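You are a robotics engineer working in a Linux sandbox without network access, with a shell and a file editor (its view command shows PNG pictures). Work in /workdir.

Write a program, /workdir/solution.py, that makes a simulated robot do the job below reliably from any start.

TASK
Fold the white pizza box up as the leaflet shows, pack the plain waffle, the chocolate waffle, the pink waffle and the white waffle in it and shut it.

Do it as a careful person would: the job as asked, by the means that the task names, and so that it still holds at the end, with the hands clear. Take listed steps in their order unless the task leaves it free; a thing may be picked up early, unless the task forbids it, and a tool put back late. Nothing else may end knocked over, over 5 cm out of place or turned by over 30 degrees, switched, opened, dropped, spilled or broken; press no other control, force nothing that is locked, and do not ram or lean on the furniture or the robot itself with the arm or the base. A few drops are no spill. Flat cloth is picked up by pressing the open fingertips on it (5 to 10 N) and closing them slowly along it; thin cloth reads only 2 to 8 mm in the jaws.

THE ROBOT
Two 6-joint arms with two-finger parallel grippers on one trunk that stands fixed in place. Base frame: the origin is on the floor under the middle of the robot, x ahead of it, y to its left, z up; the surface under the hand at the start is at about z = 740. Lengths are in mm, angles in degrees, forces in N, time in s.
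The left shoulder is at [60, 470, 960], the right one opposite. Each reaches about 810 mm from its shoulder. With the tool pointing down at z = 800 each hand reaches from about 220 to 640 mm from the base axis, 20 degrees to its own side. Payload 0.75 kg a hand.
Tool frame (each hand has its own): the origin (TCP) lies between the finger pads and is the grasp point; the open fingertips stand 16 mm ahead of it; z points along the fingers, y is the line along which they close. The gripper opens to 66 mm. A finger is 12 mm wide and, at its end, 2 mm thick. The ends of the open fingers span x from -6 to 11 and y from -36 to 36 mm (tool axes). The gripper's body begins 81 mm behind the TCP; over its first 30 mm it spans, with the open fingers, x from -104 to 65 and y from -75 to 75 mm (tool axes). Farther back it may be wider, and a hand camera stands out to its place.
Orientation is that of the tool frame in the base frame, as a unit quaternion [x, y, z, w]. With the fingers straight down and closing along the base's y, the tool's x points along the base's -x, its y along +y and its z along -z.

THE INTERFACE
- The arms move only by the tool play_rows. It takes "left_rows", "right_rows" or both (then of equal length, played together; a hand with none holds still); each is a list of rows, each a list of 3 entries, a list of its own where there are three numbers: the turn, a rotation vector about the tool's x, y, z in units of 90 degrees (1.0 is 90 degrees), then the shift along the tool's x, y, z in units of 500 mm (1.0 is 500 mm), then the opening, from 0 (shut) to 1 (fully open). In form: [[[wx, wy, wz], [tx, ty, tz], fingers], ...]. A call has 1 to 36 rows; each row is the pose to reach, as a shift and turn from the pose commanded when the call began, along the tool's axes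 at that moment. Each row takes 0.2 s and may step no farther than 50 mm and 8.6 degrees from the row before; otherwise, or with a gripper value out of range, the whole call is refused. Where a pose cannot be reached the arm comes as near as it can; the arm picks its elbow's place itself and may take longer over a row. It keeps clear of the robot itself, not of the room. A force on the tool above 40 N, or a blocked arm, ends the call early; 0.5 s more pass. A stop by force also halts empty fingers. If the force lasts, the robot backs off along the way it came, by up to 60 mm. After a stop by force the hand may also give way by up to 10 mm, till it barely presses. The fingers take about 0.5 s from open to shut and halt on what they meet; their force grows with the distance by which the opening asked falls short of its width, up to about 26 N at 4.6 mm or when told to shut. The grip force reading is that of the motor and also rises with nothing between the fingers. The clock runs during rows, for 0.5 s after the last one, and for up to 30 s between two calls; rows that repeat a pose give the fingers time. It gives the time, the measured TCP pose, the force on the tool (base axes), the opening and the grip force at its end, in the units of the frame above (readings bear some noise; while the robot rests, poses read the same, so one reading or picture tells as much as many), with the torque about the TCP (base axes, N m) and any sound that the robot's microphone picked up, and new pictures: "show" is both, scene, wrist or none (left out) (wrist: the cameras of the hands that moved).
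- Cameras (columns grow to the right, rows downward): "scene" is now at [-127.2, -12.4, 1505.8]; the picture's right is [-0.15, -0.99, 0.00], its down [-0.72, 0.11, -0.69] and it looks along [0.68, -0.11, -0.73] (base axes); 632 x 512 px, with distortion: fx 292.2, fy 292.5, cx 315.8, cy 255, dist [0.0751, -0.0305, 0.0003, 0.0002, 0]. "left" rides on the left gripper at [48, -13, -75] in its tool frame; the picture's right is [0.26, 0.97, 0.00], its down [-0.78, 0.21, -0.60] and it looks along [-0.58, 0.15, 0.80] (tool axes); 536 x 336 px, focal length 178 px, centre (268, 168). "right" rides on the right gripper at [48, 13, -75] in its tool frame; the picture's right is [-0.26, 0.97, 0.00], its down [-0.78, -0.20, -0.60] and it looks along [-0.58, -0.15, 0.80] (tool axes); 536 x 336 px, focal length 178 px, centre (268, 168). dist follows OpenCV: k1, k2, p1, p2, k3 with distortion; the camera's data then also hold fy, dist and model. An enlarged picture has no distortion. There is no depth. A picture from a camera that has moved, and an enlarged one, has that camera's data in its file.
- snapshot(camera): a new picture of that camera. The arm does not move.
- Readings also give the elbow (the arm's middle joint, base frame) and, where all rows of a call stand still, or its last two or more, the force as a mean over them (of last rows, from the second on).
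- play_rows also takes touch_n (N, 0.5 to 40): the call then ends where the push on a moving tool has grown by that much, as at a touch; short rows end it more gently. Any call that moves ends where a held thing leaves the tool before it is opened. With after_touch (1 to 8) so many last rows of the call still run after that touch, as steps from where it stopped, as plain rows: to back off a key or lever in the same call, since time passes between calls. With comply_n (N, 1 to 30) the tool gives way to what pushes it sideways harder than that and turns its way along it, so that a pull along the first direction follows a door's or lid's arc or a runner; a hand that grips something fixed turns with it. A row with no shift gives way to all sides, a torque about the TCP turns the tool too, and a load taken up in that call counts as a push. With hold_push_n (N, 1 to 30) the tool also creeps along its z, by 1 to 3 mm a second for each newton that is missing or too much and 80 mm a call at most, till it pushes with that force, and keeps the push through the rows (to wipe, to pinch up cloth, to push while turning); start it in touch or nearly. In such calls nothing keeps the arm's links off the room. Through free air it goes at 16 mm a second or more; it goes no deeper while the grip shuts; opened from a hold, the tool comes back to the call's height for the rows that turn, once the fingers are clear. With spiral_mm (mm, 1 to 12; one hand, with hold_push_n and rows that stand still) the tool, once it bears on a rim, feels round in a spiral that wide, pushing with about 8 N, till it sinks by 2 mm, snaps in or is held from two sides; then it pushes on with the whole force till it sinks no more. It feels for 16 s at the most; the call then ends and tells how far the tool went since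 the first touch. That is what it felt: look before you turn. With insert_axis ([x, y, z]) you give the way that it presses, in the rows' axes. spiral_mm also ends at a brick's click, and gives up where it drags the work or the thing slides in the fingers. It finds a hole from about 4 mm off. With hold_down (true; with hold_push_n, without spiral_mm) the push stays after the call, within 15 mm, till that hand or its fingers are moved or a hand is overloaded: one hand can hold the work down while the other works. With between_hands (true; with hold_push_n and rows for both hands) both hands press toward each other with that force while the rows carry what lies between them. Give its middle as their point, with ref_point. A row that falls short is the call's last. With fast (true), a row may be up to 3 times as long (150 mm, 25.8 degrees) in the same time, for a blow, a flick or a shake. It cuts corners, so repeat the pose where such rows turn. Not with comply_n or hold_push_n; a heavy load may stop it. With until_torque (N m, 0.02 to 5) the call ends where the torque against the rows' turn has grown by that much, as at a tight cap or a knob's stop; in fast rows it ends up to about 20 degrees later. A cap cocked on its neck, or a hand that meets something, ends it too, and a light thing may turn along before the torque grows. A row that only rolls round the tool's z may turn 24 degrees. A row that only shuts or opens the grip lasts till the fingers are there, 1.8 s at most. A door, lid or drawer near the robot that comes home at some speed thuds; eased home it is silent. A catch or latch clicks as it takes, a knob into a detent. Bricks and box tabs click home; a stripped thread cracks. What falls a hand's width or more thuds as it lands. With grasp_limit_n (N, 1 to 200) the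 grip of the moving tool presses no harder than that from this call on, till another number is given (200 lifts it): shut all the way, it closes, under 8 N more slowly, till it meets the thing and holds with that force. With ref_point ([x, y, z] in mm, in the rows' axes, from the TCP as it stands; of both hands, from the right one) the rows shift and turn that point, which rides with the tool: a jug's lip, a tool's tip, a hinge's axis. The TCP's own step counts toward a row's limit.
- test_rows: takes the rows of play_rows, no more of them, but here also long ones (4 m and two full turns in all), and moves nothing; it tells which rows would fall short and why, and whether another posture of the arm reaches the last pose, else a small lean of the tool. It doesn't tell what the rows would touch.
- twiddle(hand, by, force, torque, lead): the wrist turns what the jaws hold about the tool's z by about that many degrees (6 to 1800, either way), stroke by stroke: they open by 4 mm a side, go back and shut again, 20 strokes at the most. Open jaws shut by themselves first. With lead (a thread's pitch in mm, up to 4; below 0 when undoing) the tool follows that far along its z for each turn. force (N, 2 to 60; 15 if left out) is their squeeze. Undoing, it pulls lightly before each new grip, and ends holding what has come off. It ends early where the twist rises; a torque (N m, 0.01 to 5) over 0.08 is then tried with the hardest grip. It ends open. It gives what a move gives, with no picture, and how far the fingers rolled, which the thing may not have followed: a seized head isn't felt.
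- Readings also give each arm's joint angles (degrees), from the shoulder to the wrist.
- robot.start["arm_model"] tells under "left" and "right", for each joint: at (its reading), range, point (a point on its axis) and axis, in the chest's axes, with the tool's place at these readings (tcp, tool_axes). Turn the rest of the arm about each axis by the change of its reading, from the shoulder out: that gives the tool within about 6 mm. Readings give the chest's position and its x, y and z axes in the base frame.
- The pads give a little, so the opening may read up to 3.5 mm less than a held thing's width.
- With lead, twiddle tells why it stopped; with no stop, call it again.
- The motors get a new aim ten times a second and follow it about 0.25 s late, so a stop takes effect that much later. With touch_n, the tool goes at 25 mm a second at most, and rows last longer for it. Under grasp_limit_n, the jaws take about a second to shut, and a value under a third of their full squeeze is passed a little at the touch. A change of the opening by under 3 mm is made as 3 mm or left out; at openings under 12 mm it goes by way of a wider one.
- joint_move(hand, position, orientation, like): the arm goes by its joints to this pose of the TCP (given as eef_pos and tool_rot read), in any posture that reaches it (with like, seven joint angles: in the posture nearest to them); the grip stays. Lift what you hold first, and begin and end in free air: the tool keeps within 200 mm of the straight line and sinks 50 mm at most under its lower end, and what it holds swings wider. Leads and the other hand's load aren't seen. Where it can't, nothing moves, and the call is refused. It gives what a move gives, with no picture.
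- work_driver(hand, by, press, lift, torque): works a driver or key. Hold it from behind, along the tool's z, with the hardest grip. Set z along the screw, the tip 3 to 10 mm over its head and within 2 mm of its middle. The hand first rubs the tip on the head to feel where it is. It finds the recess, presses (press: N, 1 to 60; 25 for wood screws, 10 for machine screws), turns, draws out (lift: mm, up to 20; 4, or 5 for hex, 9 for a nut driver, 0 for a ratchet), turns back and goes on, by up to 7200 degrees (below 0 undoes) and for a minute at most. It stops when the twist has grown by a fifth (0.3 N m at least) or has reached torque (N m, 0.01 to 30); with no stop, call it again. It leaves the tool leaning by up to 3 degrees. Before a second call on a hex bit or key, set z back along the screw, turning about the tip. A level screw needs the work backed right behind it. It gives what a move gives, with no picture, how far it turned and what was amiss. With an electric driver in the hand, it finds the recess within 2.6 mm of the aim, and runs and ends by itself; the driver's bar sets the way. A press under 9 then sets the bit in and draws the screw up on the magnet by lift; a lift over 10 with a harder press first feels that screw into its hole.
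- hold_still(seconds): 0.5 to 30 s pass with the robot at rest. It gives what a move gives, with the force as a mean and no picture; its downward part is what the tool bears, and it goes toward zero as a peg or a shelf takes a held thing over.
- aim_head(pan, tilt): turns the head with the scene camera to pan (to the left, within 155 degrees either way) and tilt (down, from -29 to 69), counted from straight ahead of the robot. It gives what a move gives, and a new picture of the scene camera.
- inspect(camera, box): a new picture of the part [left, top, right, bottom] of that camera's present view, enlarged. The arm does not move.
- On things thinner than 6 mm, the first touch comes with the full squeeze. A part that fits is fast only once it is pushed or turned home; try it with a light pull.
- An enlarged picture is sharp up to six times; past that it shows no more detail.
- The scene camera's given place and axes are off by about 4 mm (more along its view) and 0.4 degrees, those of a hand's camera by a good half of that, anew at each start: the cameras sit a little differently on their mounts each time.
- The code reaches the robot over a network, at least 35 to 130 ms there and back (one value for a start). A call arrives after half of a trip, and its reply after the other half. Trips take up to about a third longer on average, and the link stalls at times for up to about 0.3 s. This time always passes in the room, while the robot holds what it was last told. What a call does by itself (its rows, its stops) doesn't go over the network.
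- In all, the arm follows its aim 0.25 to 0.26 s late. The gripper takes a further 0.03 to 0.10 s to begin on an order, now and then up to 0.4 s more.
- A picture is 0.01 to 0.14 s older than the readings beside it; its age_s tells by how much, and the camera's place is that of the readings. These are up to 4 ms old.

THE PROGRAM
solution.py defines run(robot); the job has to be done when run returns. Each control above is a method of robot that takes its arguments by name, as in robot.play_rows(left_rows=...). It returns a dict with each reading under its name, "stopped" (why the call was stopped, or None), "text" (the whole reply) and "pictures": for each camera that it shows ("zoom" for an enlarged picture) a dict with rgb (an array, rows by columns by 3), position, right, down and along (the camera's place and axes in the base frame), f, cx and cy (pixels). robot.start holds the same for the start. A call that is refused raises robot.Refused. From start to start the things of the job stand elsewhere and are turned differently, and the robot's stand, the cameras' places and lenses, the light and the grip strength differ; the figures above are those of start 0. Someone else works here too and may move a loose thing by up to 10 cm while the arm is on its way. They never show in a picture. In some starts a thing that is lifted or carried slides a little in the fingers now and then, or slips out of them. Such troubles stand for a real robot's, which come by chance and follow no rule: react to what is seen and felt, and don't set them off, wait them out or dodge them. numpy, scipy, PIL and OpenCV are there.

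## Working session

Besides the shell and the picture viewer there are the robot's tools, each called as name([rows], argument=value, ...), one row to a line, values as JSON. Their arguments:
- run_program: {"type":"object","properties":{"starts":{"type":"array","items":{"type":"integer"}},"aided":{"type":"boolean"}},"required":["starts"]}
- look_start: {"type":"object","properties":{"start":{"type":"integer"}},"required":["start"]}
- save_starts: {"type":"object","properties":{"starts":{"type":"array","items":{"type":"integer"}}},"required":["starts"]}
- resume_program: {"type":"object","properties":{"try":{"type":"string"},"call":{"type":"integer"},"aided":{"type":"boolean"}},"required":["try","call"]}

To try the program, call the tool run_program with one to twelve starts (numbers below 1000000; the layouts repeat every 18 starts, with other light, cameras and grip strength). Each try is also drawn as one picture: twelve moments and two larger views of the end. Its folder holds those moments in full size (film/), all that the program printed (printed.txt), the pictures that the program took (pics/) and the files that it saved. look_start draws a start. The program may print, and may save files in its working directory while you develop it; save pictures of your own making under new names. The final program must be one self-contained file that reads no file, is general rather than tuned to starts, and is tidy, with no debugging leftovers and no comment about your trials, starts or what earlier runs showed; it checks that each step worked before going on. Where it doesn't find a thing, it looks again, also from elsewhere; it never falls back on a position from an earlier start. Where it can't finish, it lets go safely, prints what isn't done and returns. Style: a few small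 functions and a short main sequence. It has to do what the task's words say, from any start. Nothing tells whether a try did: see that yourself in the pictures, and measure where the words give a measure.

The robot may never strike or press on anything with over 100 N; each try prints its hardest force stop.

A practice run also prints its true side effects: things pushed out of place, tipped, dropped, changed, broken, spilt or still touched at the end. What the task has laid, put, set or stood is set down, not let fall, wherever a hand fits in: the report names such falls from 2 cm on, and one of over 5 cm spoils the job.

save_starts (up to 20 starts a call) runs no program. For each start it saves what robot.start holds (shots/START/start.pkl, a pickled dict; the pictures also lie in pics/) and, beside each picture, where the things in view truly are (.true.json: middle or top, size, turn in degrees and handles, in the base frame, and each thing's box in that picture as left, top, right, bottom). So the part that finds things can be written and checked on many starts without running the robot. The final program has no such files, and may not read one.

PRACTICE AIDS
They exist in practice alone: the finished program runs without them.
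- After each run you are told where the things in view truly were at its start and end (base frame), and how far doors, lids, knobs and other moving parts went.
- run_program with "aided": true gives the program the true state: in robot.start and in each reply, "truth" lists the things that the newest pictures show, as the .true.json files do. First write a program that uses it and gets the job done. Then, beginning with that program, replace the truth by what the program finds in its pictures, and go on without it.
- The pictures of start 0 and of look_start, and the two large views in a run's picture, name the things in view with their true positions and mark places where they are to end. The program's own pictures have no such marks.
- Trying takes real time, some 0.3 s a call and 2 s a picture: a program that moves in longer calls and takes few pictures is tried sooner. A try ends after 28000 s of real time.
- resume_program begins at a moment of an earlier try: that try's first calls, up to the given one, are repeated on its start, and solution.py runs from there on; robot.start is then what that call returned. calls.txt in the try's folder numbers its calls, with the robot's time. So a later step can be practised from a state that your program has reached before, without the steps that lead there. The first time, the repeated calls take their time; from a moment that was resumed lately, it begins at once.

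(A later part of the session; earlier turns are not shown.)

```bash
cd /workdir/dev && cat calib.py box.py look.py plan.py
```

```text
# ---------------------------------------------------------------- measuring the robot against the blank

SIGHTS = [(-110, 120, 10, 0, 0), (110, 110, 25, 20, 45), (0, 150, 15, -30, -50),
          (-60, 100, 30, 35, -80), (70, 100, 25, -35, 80), (20, 130, 5, 0, 20)]
LIKELY_ERROR = np.r_[[3.0] * 6, [8.0] * 3, [0.4] * 3, [2.5] * 3, [0.3] * 3]


def park(rig, arm):
    place = vec(290, -400 * arm.side, 1010)
    if np.linalg.norm(arm.aim[0] - place) > 1:
        rig.jump(arm, place, leaning(15 * arm.side, 10))


def fingers_in(view):
    """Where the dark fingers hide the picture of a hand's camera."""
    dark = (cv2.GaussianBlur(view.rgb, (0, 0), 1).max(2) < 0.42 * np.percentile(view.rgb, 90)).astype(np.uint8)
    dark[:100] = 0
    return cv2.dilate(cv2.morphologyEx(dark, cv2.MORPH_OPEN, np.ones((7, 7))), np.ones((13, 13)))


def sighted_rim(view, pose, span):
    """The blank's edges as found by a camera that may be turned by `span` from its given axes."""
    edge, hidden = rim_at(pose), fingers_in(view)
    at, across = view.normals(*edge)
    near = view.shows(at, -20)
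    rays = (edge[0][near] - view.place) @ view.axes
    grid = np.stack(np.meshgrid(*[np.arange(-span, span + 0.1)] * 3), -1).reshape(-1, 3)
    turned = rays @ spin(grid)
    at = turned[..., :2] / np.maximum(turned[..., 2:], 1) * view.focal + view.centre
    light = gaussian_filter(view.light, 1.3)
    drop = np.clip(sample(light, at - 2.5 * across[near]) - sample(light, at + 2.5 * across[near]), -0.3, 0.3)
    nudge = np.r_[0, 0, 0, view.axes @ grid[(drop * view.shows(at) * (sample(hidden, at) == 0)).sum(1).argmax()]]
    for reach in (7, 4, 2.5, 2):
        at, across = view.nudged(nudge).normals(*edge)
        found, ok = view.edges(at, across, reach)
        ok &= sample(hidden, at) == 0
        seen = edge[0][ok], found[ok], across[ok]
        fit = least_squares(lambda n: np.r_[misses(view.nudged(n), *seen), n * ([0.03] * 3 + [0.1] * 3)], nudge,
                            loss="cauchy", f_scale=max(0.4, reach / 5))
        nudge = fit.x
    return seen, (np.abs(fit.fun) < 0.8).sum()


def fit_arm(arm, sights):
    """Sets the arm's error to what best explains its pictures; gives the share of edge points that agree."""
    def residuals(error):
        return np.concatenate([misses(arm.camera(view, q, error), *seen) for view, q, seen in sights]
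                              + [0.5 * error / LIKELY_ERROR])
    for scale in (3, 0.5):
        fit = least_squares(residuals, arm.error, loss="cauchy", f_scale=scale, x_scale=LIKELY_ERROR)
        arm.error = fit.x
    return np.mean(np.abs(fit.fun) < 0.8)


def calibrate(rig, arm, pose):
    middle, sights = placed(pose, (0, 66, 0)), []
    for aside, height, lean, swing, roll in SIGHTS:
        p = vec(middle[0] - 70, middle[1] + aside - 40 * arm.side, TABLE + height)
        R = leaning(bearing(p - arm.shoulder) + swing, lean, roll)
        while arm.joints(p, R) is None or arm.joints(p, R)[2] < 50:
            p[:2] += 20 * unit(arm.shoulder - p)[:2]
        rig.jump(arm, p, R)
        rig.call("hold_still", seconds=0.5)
        view = rig.glance(arm)
        seen, count = sighted_rim(view, pose, 7 if len(sights) < 2 else 3)
        if count > 60:
            sights.append((view, arm.q, seen))
            agreement = fit_arm(arm, sights)
            print('   sight', count, len(seen[0]), round(agreement, 2))
    park(rig, arm)
    return len(sights) >= 4 and agreement > 0.7


def survey(rig):
    """Finds the blank in the scene camera and corrects that camera by the blank's known size."""
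    rig.scene = View(rig.call("aim_head", pan=0.0, tilt=55.0)["pictures"]["scene"])
    score, pose = rough_blank(rig.scene)
    pose, _ = fit_rim(rig.scene, pose, reaches=(3, 2))
    view = rig.zoom(rim_at(pose)[0])
    pose, share = fit_rim(view, pose)
    at, across = view.normals(*rim_at(pose))
    found, ok = view.edges(at, across, 3)
    fit = least_squares(lambda v: np.r_[misses(view.nudged(v[3:]), placed(v[:3], BLANK_RIM[0][ok]), found[ok], across[ok]),
                                        v[3:] * ([0.25] * 3 + [3] * 3)], np.r_[pose, np.zeros(6)], loss="cauchy", f_scale=0.5)
    rig.head_error = fit.x[3:]
    print('survey', score, share, pose, fit.x, np.median(np.abs(fit.fun)))
    return fit.x[:3]


# ---------------------------------------------------------------- the box as hinged panels

def mirrored(half):
    return half + [(-x, y) for x, y in half[::-1]]


# name: the panel it hangs on, a point of the crease, the way out from the crease, and the corners on the flat blank
PANELS = {
    "floor": (None, None, None, mirrored([(106.5, -79), (106.5, 79)])),
    "front": ("floor", (0, -79), (0, -1), mirrored([(108, -129), (108, -79)])),
    "ledge": ("front", (0, -129), (0, -1), mirrored([(104, -135.5), (104, -129)])),
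    "liner": ("ledge", (0, -135.5), (0, -1), mirrored([(101.5, -183.5), (104, -135.5)])),
    "back": ("floor", (0, 79), (0, 1), mirrored([(107, 79), (107, 129.3)])),
    "lid": ("back", (0, 129.3), (0, 1), mirrored([(102.4, 129.3), (102.4, 277.2)])),
    "flap": ("lid", (0, 277.2), (0, 1), mirrored([(97.5, 277.2), (86, 317.8)])),
}
for hand, s in (("right ", 1), ("left ", -1)):
    for name, parent, crease, outward, corners in (
            ("side", "floor", (106.5, 0), (1, 0), [(106.5, -75.7), (157, -75.7), (157, 75.7), (106.5, 75.7)]),
            ("front ear", hand + "side", (125, -75.7), (0, -1),
             [(110, -75.7), (110, -135.4), (145, -135.4), (155, -115.4), (155, -75.7)]),
            ("back ear", hand + "side", (125, 75.7), (0, 1), [(110, 75.7), (155, 75.7), (155, 113), (145, 133), (110, 133)]),
            ("wing", "lid", (102.4, 218), (1, 0),
             [(102.4, 136), (110, 137), (120, 143), (132, 158), (144.5, 182), (144.5, 254), (102.4, 270)])):
        PANELS[hand + name] = (parent, (s * crease[0], crease[1]), (s * outward[0], outward[1]),
                               [(s * x, y) for x, y in corners[::s]])


class Box:
    """Where the box stands (x, y, yaw) and how far each panel is folded."""

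    def __init__(self, pose, **folds):
        self.pose = vec(*pose)
        self.folds = dict.fromkeys(PANELS, 0.0) | folds

    def frame(self, name="floor"):
        """The turn and shift that take a panel from the flat blank to where it is."""
        parent, crease, outward, _ = PANELS[name]
        if parent is None:
            return turn(UP, self.pose[2]), vec(*self.pose[:2], TABLE)
        (R, t), pivot = self.frame(parent), vec(*crease, CARD / 2)
        fold = turn((outward[1], -outward[0], 0), self.folds[name])
        return R @ fold, t + R @ (pivot - fold @ pivot)

    def point(self, points, name="floor"):
        R, t = self.frame(name)
        return np.asarray(points, float) @ R.T + t

    def way(self, direction, name="floor"):
        return self.frame(name)[0] @ direction

    def crease(self, name, along=0):
        """A point of a panel's crease, the way out along the unfolded panel, and the way that it folds."""
        parent, at, outward, _ = PANELS[name]
        out, up = self.way(vec(*outward, 0), parent), self.way(UP, parent)
        return self.point((*at, CARD / 2), parent) + along * np.cross(out, up), out, up

    def rims(self):
        return np.concatenate([self.point(RIMS[name][0][::3], name) for name in PANELS])

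    def changed(self, names, by):
        """The box shifted and turned by the first three numbers, the named panels folded on by the others."""
        return Box(self.pose + by[:3], **self.folds | {name: self.folds[name] + d for name, d in zip(names, by[3:])})

    def pale(self, eye, rays):
        """Which rays from the eye end on a face of the card, not on a cut edge, in a slot or beside the box."""
        nearest, pale = np.full(len(rays), np.inf), np.zeros(len(rays), bool)
        for name, (normals, bounds, covered) in SOLIDS.items():
            R, t = self.frame(name)
            start, ways = R.T @ (eye - t), rays @ R
            rate = ways @ normals.T + 1e-12
            meet = (bounds - normals @ start) / rate
            entry = np.where(rate < 0, meet, -np.inf)
            depth = entry.max(1)
            hit = (depth < np.where(rate > 0, meet, np.inf).min(1)) & (depth < nearest) & (depth > 0)
            x, y, _ = (start + depth[:, None] * ways).T
            slot = (name == "floor") & (np.abs(np.abs(x) - 59) < 18) & (np.abs(y + 72.35) < 2.35)
            nearest[hit], pale[hit] = depth[hit], (covered[entry.argmax(1)] & ~slot)[hit]
        return pale


def solid(name):
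    """The planes that bound a panel, and which of them are covered with paper."""
    corners = np.array(PANELS[name][3], float)
    sides = np.roll(corners, -1, 0) - corners
    outward = unit(sides[:, ::-1] * (1, -1))
    joined = [any(cv2.pointPolygonTest(np.float32(other[3]), tuple(point), False) > 0 for other in PANELS.values())
              for point in corners + sides / 2 + outward]
    return (np.vstack([np.column_stack([outward, np.zeros(len(corners))]), UP, -UP]),
            np.r_[(outward * corners).sum(1), CARD, 0], np.array(joined + [True, True]))


def both_rims(name):
    """Points on the rims of both faces of a panel, and the directions along the rims."""
    parts = [rim(np.array(PANELS[name][3], float))] + [rim(slot, 3) for slot in SLOTS if name == "floor"]
    points, along, _ = map(np.concatenate, zip(*parts))
    return np.vstack([points, points - CARD * UP]), np.vstack([along, along])


SOLIDS = {name: solid(name) for name in PANELS}
RIMS = {name: both_rims(name) for name in PANELS}


def outline(view, box, names=PANELS):
    """The rim points where pale card should end in the picture: panel by panel, and their pixels and ways out."""
    owner = np.concatenate([[name] * len(RIMS[name][0]) for name in names])
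    flat = np.concatenate([RIMS[name][0] for name in names])
    points = np.concatenate([box.point(RIMS[name][0], name) for name in names])
    along = np.concatenate([RIMS[name][1] @ box.frame(name)[0].T for name in names])
    aside = np.cross(along, unit(points - view.place))
    before, beyond = (box.pale(view.place, points + step * unit(aside) - view.place) for step in (-0.4, 0.4))
    at, across = view.normals(points, along, np.where(before[:, None], aside, -aside))
    keep = (before != beyond) & view.shows(at) & (np.linalg.norm(aside, axis=1) > 0.3)
    return owner[keep], flat[keep], at[keep], across[keep]


def contrast(view, at, across, span=1.5):
    fall = sample(view.paleness, at - span * across) - sample(view.paleness, at + span * across)
    return np.clip(fall / 0.2, 0, 1)


def placed_on(box, owner, flat):
    points = np.empty_like(flat)
    for name in set(owner):
        points[owner == name] = box.point(flat[owner == name], name)
    return points


def riders(name):
    """A panel and all that hang on it."""
    return [name] + [far for near, panel in PANELS.items() if panel[0] == name for far in riders(near)]


def scan_fold(view, box, name, angles):
    """The angle among these at which the panel's edges are best seen."""
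    def support(angle):
        _, _, at, across = outline(view, Box(box.pose, **box.folds | {name: angle}), riders(name))
        return (contrast(view, at, across, 2) - 0.3).sum()
    return max(angles, key=support)


def scan_pose(view, box, shift, yaw):
    """The pose within these bounds at which the box's edges are best seen."""
    owner, flat, at, across = outline(view, box)
    points = (placed_on(box, owner, flat) - (*box.pose[:2], 0))[::3]
    shifts = np.array([(x, y, 0) for x, y in product(np.arange(-shift, shift + 1, 4.0), repeat=2)])

    def support(by):
        moved = points @ turn(UP, by).T + (*box.pose[:2], 0) + shifts[:, None]
        scores = contrast(view, view.pixel(moved), across[::3] @ turn(UP, by)[:2, :2], 3.5).sum(1)
        return scores.max(), (*shifts[scores.argmax(), :2], by)
    return box.pose + max(map(support, np.arange(-yaw, yaw + 0.1, 1.5)))[1]


def fit_box(view, box):
    """The box that best lies on the picture's edges, and the share of its edges that are seen there."""
    names = [name for name in PANELS if abs(box.folds[name]) > 3]
    guess = box
    for reach in (6, 3, 2):
        owner, flat, at, across = outline(view, box)
        found, ok = view.edges(at, across, reach, view.paleness)
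        so_far = np.array([box.folds[name] - guess.folds[name] for name in names])

        def residuals(by):
            points = placed_on(box.changed(names, by), owner[ok], flat[ok])
            return np.r_[misses(view, points, found[ok], across[ok]), (by[3:] + so_far) / 12]
        fit = least_squares(residuals, np.zeros(3 + len(names)), loss="soft_l1" if reach > 3 else "cauchy", f_scale=0.6,
                            max_nfev=8)
        box = box.changed(names, fit.x)
    return box, (np.abs(fit.fun[:ok.sum()]) < 1.2).sum() / max(len(at), 1)


def look(rig, box, **unsure):
    """Brings the box up to date from a picture; `unsure` gives the angles to try for panels that have just moved."""
    for arm in rig.arms:
        park(rig, arm)
    for shift, yaw in ((16, 6), (112, 30)):
        view = rig.zoom(box.rims(), 12 + shift / 2)
        seen = Box(scan_pose(view, box, shift, yaw), **box.folds)
        for name, angles in unsure.items():
            seen.folds[name] = scan_fold(view, seen, name, angles)
        seen, share = fit_box(view, seen)
        compare(rig, seen, share)
        if share > 0.6:
            box.pose, box.folds = seen.pose, seen.folds
            return
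    raise Trouble("the box cannot be made out")


# ---------------------------------------------------------------- choosing how a hand comes at its work

HAND = np.array([(0, 0, -55, 28), (0, 52, -97, 24), (0, -52, -97, 24), (0, 0, -105, 38), (-72, 0, -100, 34),
                 (46, 0, -92, 22), (-30, 0, -140, 40), (0, 0, -150, 40), (0, 0, -200, 42)], float)
PLATFORM = vec(180, 833)    # the front and the top of the robot's own body


def bulk(arm, p, R, q):
    """The hand and the forearm as balls (x, y, z, radius)."""
    upper = turn(UP, arm.side * q[0]) @ turn(Y, q[1])
    elbow, wrist = arm.shoulder + upper @ vec(60, 0, 300), p - 200 * R[:, 2]
    forearm = [(*(wrist + t * (elbow - wrist)), 40) for t in (0.2, 0.4, 0.6)]
    return np.vstack([np.column_stack([p + HAND[:, :3] @ R.T, HAND[:, 3]]), forearm])


def bulk_along(arm, poses):
    return np.vstack([bulk(arm, p, R, arm.joints(p, R)) for p, R, *_ in poses])


def gap(balls, others):
    return (np.linalg.norm(balls[:, None, :3] - others[:, :3], axis=2) - balls[:, 3:] - others[:, 3]).min()


def awkwardness(arm, poses, card=None, other=None):
    """How hard the poses are on the arm, and how near they bring it to the robot, the card and the other arm."""
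    joints = [arm.joints(p, R) for p, R, *_ in poses]
    if any(q is None for q in joints):
        return np.inf
    low, high = np.min(joints, 0), np.abs(joints).max(0)
    balls = np.vstack([bulk(arm, p, R, q) for (p, R, *_), q in zip(poses, joints)])
    beyond = np.maximum(balls[:, [0, 2]] - PLATFORM, 0)
    wanting = [3 * (22 - low[4]), 62 - low[2], high[5] - 130, high[3] - 90, high[4] - 105,
               6 * (18 - (np.linalg.norm(beyond, axis=1) - balls[:, 3]).min()),
               4 * (TABLE + 15 - (balls[:, 2] - balls[:, 3]).min())]
    if card is not None:
        wanting.append(3 * (8 - gap(balls, np.column_stack([card, np.zeros(len(card))]))))
    if other is not None:
        wanting.append(2 * (35 - gap(balls, other)))
    return np.maximum(wanting, 0).sum()


def easiest(choices, cost):
    """The choice that costs least."""
    price, choice = min(((cost(*choice), choice) for choice in choices), key=lambda pair: pair[0])
    print('   easiest', round(price), [c if np.isscalar(c) else '.' for c in choice])
    if price > 200:
        raise Trouble("no way for the hand to get there")
    return choice


def tip_at(point, R):
    """The pose with the shut fingertips at a point, or as low as they come over the card there."""
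    return vec(*point[:2], max(point[2], TABLE + CARD + droop(R))) - R @ fingertip(), R


SLANTS = [vec(x, y, 1) for x, y in product(np.tan(np.radians(np.arange(-44, 45, 11))), repeat=2) if np.hypot(x, y) < 1.1]


def approach(arm, box, points, behind=None, other=None):
    """Poses of the shut hand along points, leaning by the vectors `behind` (degrees) if it can, and their cost."""
    card, each = box.rims(), np.arange(len(points))
    keys = np.unique(np.linspace(0, each[-1], 2 if behind is None else 4).round().astype(int))

    def cost(k, slant, closing):
        upright = 0.25 * np.degrees(np.arccos(unit(slant)[2]))
        back = 0 if behind is None else sum(max(0, np.linalg.norm(b) - np.degrees(np.arctan(slant @ unit(b))))
                                           for b in behind[k] if b.any())
        return upright + back + awkwardness(arm, [tip_at(points[k], attitude(-slant, closing))], card, other)

    def course(closing):
        chosen = np.array([min(SLANTS, key=lambda slant: cost(k, slant, closing)) for k in keys])
        slants = np.column_stack([np.interp(each, keys, part) for part in chosen.T])
        return (max(cost(k, slants[k], closing) for k in each),
                [tip_at(point, attitude(-slant, closing)) for point, slant in zip(points, slants)])
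    return min((course(box.way(d)) for d in (X, -X, Y, -Y)), key=lambda option: option[0])


def cheapest(options):
    """Of options (cost, ...), the rest of the one that costs least."""
    options = list(options)
    cost, *best = min(options, key=lambda option: option[0])
    print('   costs', [round(min(o[0], 999)) for o in options][:12])
    if cost > 200:
        raise Trouble("no way for the hand to get there")
    return best
```

```bash
cd /workdir/dev && cat moves.py lid.py
```

```text
# ---------------------------------------------------------------- holding, lifting and sweeping card

def press(rig, arm, force):
    """Pushes down with about this force; the joints' friction adds a few newtons to the reading."""
    push = max(0.5 * force, -arm.aim[3][2])
    for _ in range(3):
        rig.move(arm, (None, None, None, -push * UP), (), pace=2)
        missing = force + 4 - arm.force[2]
        if abs(missing) < 3:
            break
        push = np.clip(push + 0.8 * missing, 0.2 * force, 1.4 * force)


def come_down(rig, arm, p, R, width, height=80):
    """Brings the hand over a pose and lowers it there, the last millimetres slowly."""
    rig.jump(arm, p + height * UP, R)
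    rig.play({arm: arm.steps((p + (height - 5) * UP, R, width), (), (p + 8 * UP,), pace=14)})
    rig.move(arm, (p + UP,), (p,), pace=3)


def rise(rig, arm, height=80):
    rig.move(arm, (None, None, None, FREE), (arm.aim[0] + 5 * UP,), (arm.aim[0] + height * UP,))


def pin(arm, box, name, spots, other):
    """The cost and the pose of pinning a panel to the table with shut fingertips, out of the other arm's way."""
    options = [approach(arm, box, [box.point((*spot, 0), name)], other=other) for spot in spots]
    return min(((cost + 4 * k, poses[0]) for k, (cost, poses) in enumerate(options)), key=lambda option: option[0])


def hold(rig, arm, pose, force=20):
    come_down(rig, arm, *pose, 0)
    press(rig, arm, force)


def tow(rig, box, walls, goal):
    """Takes one of these standing walls between the fingers and draws the box over the table by it."""
    change = vec(*(goal - box.pose)[:2], wrap(goal[2] - box.pose[2]))
    count = int(max(np.abs(change * (1, 1, 2.5)).max() / 10, 1)) + 1
    stages = [Box(box.pose + change * t, **box.folds) for t in np.linspace(0, 1, count)]

    def poses(name, along, aside, finger, stages):
        for stage in stages:
            crease, out, up = stage.crease(name, along)
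            yield crease + 36 * up - 3 * (name == "front") * out, turn(out, aside) @ attitude(-up, finger * out)
    some = stages[::5] + stages[-1:]
    arm, *stance = easiest(product(rig.arms, walls, (0, 30, -30), range(-40, 41, 10), (-1, 1)),
                           lambda arm, *c: awkwardness(arm, list(poses(*c, some))) + 0.3 * abs(c[2]) + 0.2 * abs(c[1]))
    path = list(poses(*stance, stages))
    come_down(rig, arm, path[0][0] + 6 * box.crease(stance[0])[1], path[0][1], 56)
    rig.move(arm, (*path[0], 0), (), (), (), grasp_limit_n=200)
    print('   grip', arm.width)
    rig.move(arm, *path, (), pace=10)
    box.pose = stages[-1].pose
    rig.move(arm, (None, None, 44), ())
    rise(rig, arm)


def pinch_up(rig, box, name, places, length, level):
    """One fingertip pins a flat panel's crease, the other takes its edge up; tells whether the edge stayed in the grip."""
    def hand(along, lean, finger, tilt, inset, width, clear=0):
        crease, out, _ = box.crease(name, along)
        R = turn(np.cross(out, UP), tilt) @ turn(out, lean) @ attitude(-UP, finger * out)
        return crease - inset * out + (CARD / 2 + clear + droop(R)) * UP - R @ fingertip(-finger, width), R
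    card, wide = box.rims(), min(length + 16, OPEN)
    arm, *stance = easiest(product(rig.arms, places, range(-30, 31, 5), (-1, 1)),
                           lambda arm, *c: abs(c[1]) + 3 * places.index(c[0])
                           + awkwardness(arm, [hand(*c, t, 5, wide) for t in (level, 15, 30, 38, 46)], card))
    come_down(rig, arm, *hand(*stance, level, 8, wide), wide)
    press(rig, arm, 10)
    rig.move(arm, *[(*hand(*stance, level, 8, width), width) for width in np.linspace(wide, length + 4, 4)[1:].repeat(2)], (),
             grasp_limit_n=200)
    print('   light', arm.width - length - 4, arm.force, arm.lag().round(1))
    inset = 8 + (arm.tip() - arm.aim[0] - arm.aim[1] @ fingertip()) @ -box.crease(name)[1]
    rig.move(arm, hand(*stance, level, inset, length + 4))
    press(rig, arm, 24)
    rig.move(arm, hand(*stance, level + 1.5, inset, length + 4), (*hand(*stance, level + 2.5, inset, length + 2), length), (),
             (*hand(*stance, level + 4, inset - 1, length), length - 4), ())
    print('   firm', arm.width - length + 4, arm.force, arm.lag().round(1))
    rig.move(arm, *[(*hand(*stance, t, inset - 2, length - 1), length - 7) for t in np.arange(6.8, 47, 4.9)], pace=45)
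    held, width = arm.width > length - 5.5, arm.width
    print('   lift', name, 'w', width - length + 7, held, arm.force); rig.glance(arm); truth(rig)
    rig.move(arm, (*hand(*stance, 46, inset - 2, width, 1), None, FREE), hand(*stance, 46, inset - 2, width, 4), (),
             (*hand(*stance, 46, inset + 1, wide, 8), wide), hand(*stance, 0, 5, wide, 12), pace=12)
    rise(rig, arm)
    return held


def lift(rig, box, name, places, length):
    """Breaks a flat panel's crease, so that a finger gets under it."""
    for level in (-3.2, -2.4, -4, -3.2, -2.4, -4):
        pinch_up(rig, box, name, places, length, level)
        look(rig, box, **{name: range(0, 40, 4)})
        if box.folds[name] > 12:
            return
    raise Trouble(f"the {name} does not come off the table")


def carry(rig, paths, most=6):
    """Leads the hands through steps against a springy load, pushing harder where they lag."""
    extra = dict.fromkeys(paths, FREE)
    for first in range(1, max(map(len, paths.values())) + 3, 3):
        part = {arm: [path[min(k, len(path) - 1)] for k in range(first, first + 3)] for arm, path in paths.items()}
        if "force" in (rig.play({arm: arm.steps(*[(p, R, width, push + extra[arm]) for p, R, width, push in part[arm]], pace=12)
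                                 for arm in paths}) or ""):
            raise Trouble("the card jams")
        for arm in paths:
            extra[arm] = capped(extra[arm] + 0.6 * arm.lacking(), most)
        WATCH(rig, first + 2, paths)


WATCH = lambda *a: None


def sweep(rig, box, name, places, angles, radii, spots, strength=1.0, dwell=0):
    """One hand pins the panel's neighbour, the other comes from behind the panel and carries it round its crease."""
    course = np.linspace(angles[0], angles[-1], int((angles[-1] - angles[0]) / 8) + 2)
    reach = np.interp(course, angles, radii)

    def option(arm, along):
        crease, out, up = box.crease(name, along)
        spokes = [c * out + s * up for c, s in zip(*polar(course))]
        fronts = [c * up - s * out for c, s in zip(*polar(course))]
        points = [crease + r * spoke - 3.5 * front for r, spoke, front in zip(reach, spokes, fronts)]
        level = lambda v: unit(v * (1, 1, 0) + 1e-3 * out)
        behind = [[10 * level(-front), level(spoke) * np.interp(angle, (30, 90), (25, 0)) * ("ear" in name)]
                  for angle, spoke, front in zip(course, spokes, fronts)]
        cost, poses = approach(arm, box, points, behind)
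        if cost == np.inf:
            return (cost,)
        more, pinning = pin(rig.other(arm), box, "lid" if PANELS[name][0] == "lid" else "floor", spots, bulk_along(arm, poses))
        return cost + more + 3 * places.index(along), arm, poses, fronts, pinning
    arm, poses, fronts, pinning = cheapest(option(*choice) for choice in product(rig.arms, places))
    other = rig.other(arm)
    print('   leans', [(np.degrees(np.arctan2(-R[:2, 2], -R[2, 2]))).round() for p, R in poses[::6]], poses[0][1][:, 0])
    hold(rig, other, pinning)
    come_down(rig, arm, *poses[0], 0)
    pushes = [front * strength * (1.3 * max(angle, 0) + 29) / r for front, angle, r in zip(fronts, course, reach)]
    carry(rig, {arm: [(*pose, 0, push) for pose, push in zip(poses, pushes)]})
    if dwell:
        rig.call("hold_still", seconds=dwell); rig.glance(arm); truth(rig, f'dwell F {arm.force}')
    rig.move(arm, *[(*pose, 0, FREE) for pose in poses[-2:len(poses) // 3:-2]], pace=12)
    rise(rig, arm)
    rise(rig, other)
    box.folds[name] = 0.6 * angles[-1] - 9


# steps; front, ledge, liner; the fingertip's place on the liner; lean of the hand; opening; outer finger's gap; push
ROLL = np.array([(0, -9, 2, 20, 52, 40, 0, 0, 0), (2, -7, 2, 20, 42, 40, 0, 0, 0), (6, 10, 5, 26, 40, 40, 0, 0, 0.7),
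                 (12, 40, 10, 38, 38, 35, 0, 0, 1.5), (17, 65, 13, 46, 37, 30, 0, 30, 2.5), (22, 80, 17, 58, 36, 25, 66, 20, 3.5),
                 (27, 86, 22, 75, 36, 18, 66, 8, 4.5), (33, 88, 40, 90, 37, 8, 66, 1, 7), (39, 89, 70, 90, 38, 0, 66, 0, 4),
                 (42, 90, 84, 90, 39, 0, 66, 0, 0)])


def roll_front(rig, box, test=None):
    """One finger carries the liner up and over; the other comes down outside the front wall; then both pinch."""
    course = np.column_stack([np.interp(np.arange(ROLL[-1, 0] + 1), ROLL[:, 0], part) for part in ROLL.T[1:]])

    def steps(aside, finger):
        for front, ledge, liner, reach, lean, widest, gap, push in course:
            stage = Box(box.pose, front=front, ledge=ledge, liner=liner)
            tip, inward = stage.point((0, -135.5 - reach, -1), "liner"), box.way(Y)
            R = turn(inward, aside) @ turn(box.way(X), lean) @ attitude(-UP, finger * inward)
            width = ((tip - box.point((0, -80.5, 0))) @ inward + gap) / polar(lean)[0]
            width = np.clip(width, 0, widest)
            tip[2] = max(tip[2], TABLE + CARD + droop(R))
            yield tip - R @ fingertip(finger, width), R, width, push * stage.way(UP, "liner")
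    card = box.rims()
    arm, *stance = easiest(product(rig.arms, range(-30, 31, 10), (-1, 1)),
                           lambda arm, *c: abs(c[0]) + awkwardness(arm, list(steps(*c))[::3]))
    path, other = list(steps(*stance)), rig.other(arm)
    cost, pinning = pin(other, box, "floor", [(0, 20), (0, 40), (0, 60)], bulk_along(arm, path[:-6]))
    print('   pin cost', cost)
    hold(rig, other, pinning)
    come_down(rig, arm, *path[0][:2], 0)
    carry(rig, {arm: path}, 8)
    rig.move(arm, (None, None, 0, FREE), (), (), (), grasp_limit_n=200)
    rig.glance(arm); truth(rig, f'pinch w {arm.width}')
    if test: test(arm)
    rig.move(arm, (None, None, 30), ())
    rig.glance(arm); truth(rig, f'open')
    rise(rig, arm)
    rise(rig, other)
    box.folds.update({"front": 90, "ledge": 90, "liner": 90, "left side": 90, "right side": 90})


# ---------------------------------------------------------------- raising and shutting the lid

def course_of(table):
    """A table whose first column counts steps, filled in step by step."""
    table = np.array(table, float)
    return np.column_stack([np.interp(np.arange(table[-1, 0] + 1), table[:, 0], part) for part in table.T[1:]])


# steps; back wall, lid; the fingertip's distance from the lid's crease; the lean of the hand
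RAISE = course_of([(0, 14, 8, 118, 46), (2, 25, 14, 118, 46), (6, 42, 24, 118, 46), (9, 60, 24, 90, 46), (13, 88, 20, 70, 46)])
LOWER = course_of([(0, 26, 0, 118, 46), (3, 44, 24, 118, 46), (6, 58, 26, 85, 46), (9, 72, 28, 60, 46), (12, 89, 35, 62, 46),
                   (17, 90, 65, 62, 46)])
# steps; lid, flap; the lean of the hand; its opening
TUCK = course_of([(0, 64, 45, 35, 38), (3, 66, 76, 35, 38), (9, 69, 108, 35, 38), (12, 73, 114, 35, 37), (18, 79, 110, 35, 36),
                  (21, 80, 70, 22, 44), (24, 85, 42, 14, 49), (27, 92, 22, 10, 52)])


def hands_at(rig, box):
    """The arm on the side of the front wall, and the arm behind the lid."""
    return rig.arms if box.way(Y)[1] < 0 else rig.arms[::-1]


def from_behind(arm, box, course):
    """The poses in which shut fingertips push the back wall and the lid through a course."""
    def poses(aside, roll):
        for back, lid, reach, lean in course:
            c, s = polar(max(back + lid, 60))
            point = Box(box.pose, back=back, lid=lid).point((0, 277.2, -1.5), "lid") - (147.9 - reach) * box.way(vec(0, c, s))
            yield tip_at(point, turn(box.way(Y), aside) @ leaning(box.pose[2] - 90, lean, roll))
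    return list(poses(*easiest(product(range(-30, 31, 10), (-90, 90)), lambda *c: abs(c[0]) / 2 + awkwardness(arm, list(poses(*c))[::2]))))


def raise_lid(rig, box):
    """One hand tips the tray by its front wall, so that the other gets under the lid and swings it up."""
    holder, arm = hands_at(rig, box)
    grip = lambda aside, finger: (box.point((0, -76, 40)), turn(box.way(Y), aside) @ attitude(-UP, finger * box.way(Y)))
    p, R = grip(*easiest(product(range(-30, 31, 10), (-1, 1)), lambda *c: abs(c[0]) + awkwardness(holder, [grip(*c)])))
    path = from_behind(arm, box, RAISE)
    come_down(rig, holder, p, R, 40)
    rig.move(holder, (None, None, 0), (), (), (), grasp_limit_n=200)
    come_down(rig, arm, path[0][0] + 50 * box.way(Y), path[0][1], 0)
    edge, tilt = box.point((0, -80.5, 0)), turn(box.way(X), 17)
    rig.move(holder, (edge + tilt @ (p - edge) + 2 * UP, tilt @ R), (), pace=3)
    rig.move(arm, path[0], (), pace=12)
    rig.move(holder, (p, R, None, -4 * UP), (), pace=3)
    rig.move(arm, *path, pace=14)
    rig.move(arm, *path[:5:-1], (path[3][0] + 50 * box.way(Y),), pace=20)
    rig.move(holder, (None, None, 30, FREE), ())
    rise(rig, holder)
    look(rig, box, back=range(20, 70, 5), lid=range(0, 30, 4))


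def shut_lid(rig, box):
    """One hand lowers the lid and then backs the box, while the other tucks the flap in behind the front wall."""
    front, rear = hands_at(rig, box)

    def tucking(aside, finger):
        for lid, flap, lean, width in TUCK:
            stage = Box(box.pose, back=88, lid=lid, flap=flap)
            R = turn(box.way(Y), aside) @ turn(box.way(X), lean) @ attitude(-UP, -finger * box.way(Y))
            push = stage.way(UP, "flap") * 0.13 * max(flap - 60, 0) * (lean == 35)
            yield stage.point((0, 302.2, -0.5), "flap") - R @ fingertip(finger, width), R, width, push
    stance = easiest(product(range(-30, 31, 10), (-1, 1)), lambda *c: abs(c[0]) + awkwardness(front, list(tucking(*c))[::3]))
    tuck, lower = list(tucking(*stance)), from_behind(rear, box, LOWER)
    hold(rig, front, tip_at(box.point((0, -76.5, 54.5)), tuck[0][1]), 5)
    come_down(rig, rear, lower[0][0] + 50 * box.way(Y), lower[0][1], 0, 100)
    rig.move(rear, lower[0], pace=14)
    carry(rig, {rear: [(*pose, 0, FREE) for pose in lower]}, 4); SEE('lowered')
    rig.move(front, (None, None, None, FREE), (front.aim[0] + box.way(vec(0, -40, 25)),),
             (tuck[0][0] + box.way(vec(0, -30, 15)), None, tuck[0][2]), tuck[0], pace=15); SEE('at flap')
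    carry(rig, {front: tuck[:4]}); SEE('taken')
    R = lower[-1][1]
    stop = tip_at(box.point((0, 83, 38)), R)[0]
    rig.move(rear, (tip_at(box.point((0, 45, 95)), R)[0], None, None, FREE), (stop + box.way(vec(0, 20, 35)),),
             (stop + 14 * box.way(Y),), (stop,), (), pace=10); SEE('stop')
    carry(rig, {front: tuck[3:], rear: [(stop, R, 0, -box.way(Y) * (push @ box.way(Y))) for *_, push in tuck[3:]]}); SEE('down')
    rig.move(rear, (stop + 25 * box.way(Y), None, None, FREE)); SEE('rear off')
    rise(rig, rear)
    rise(rig, front); SEE('off')
```

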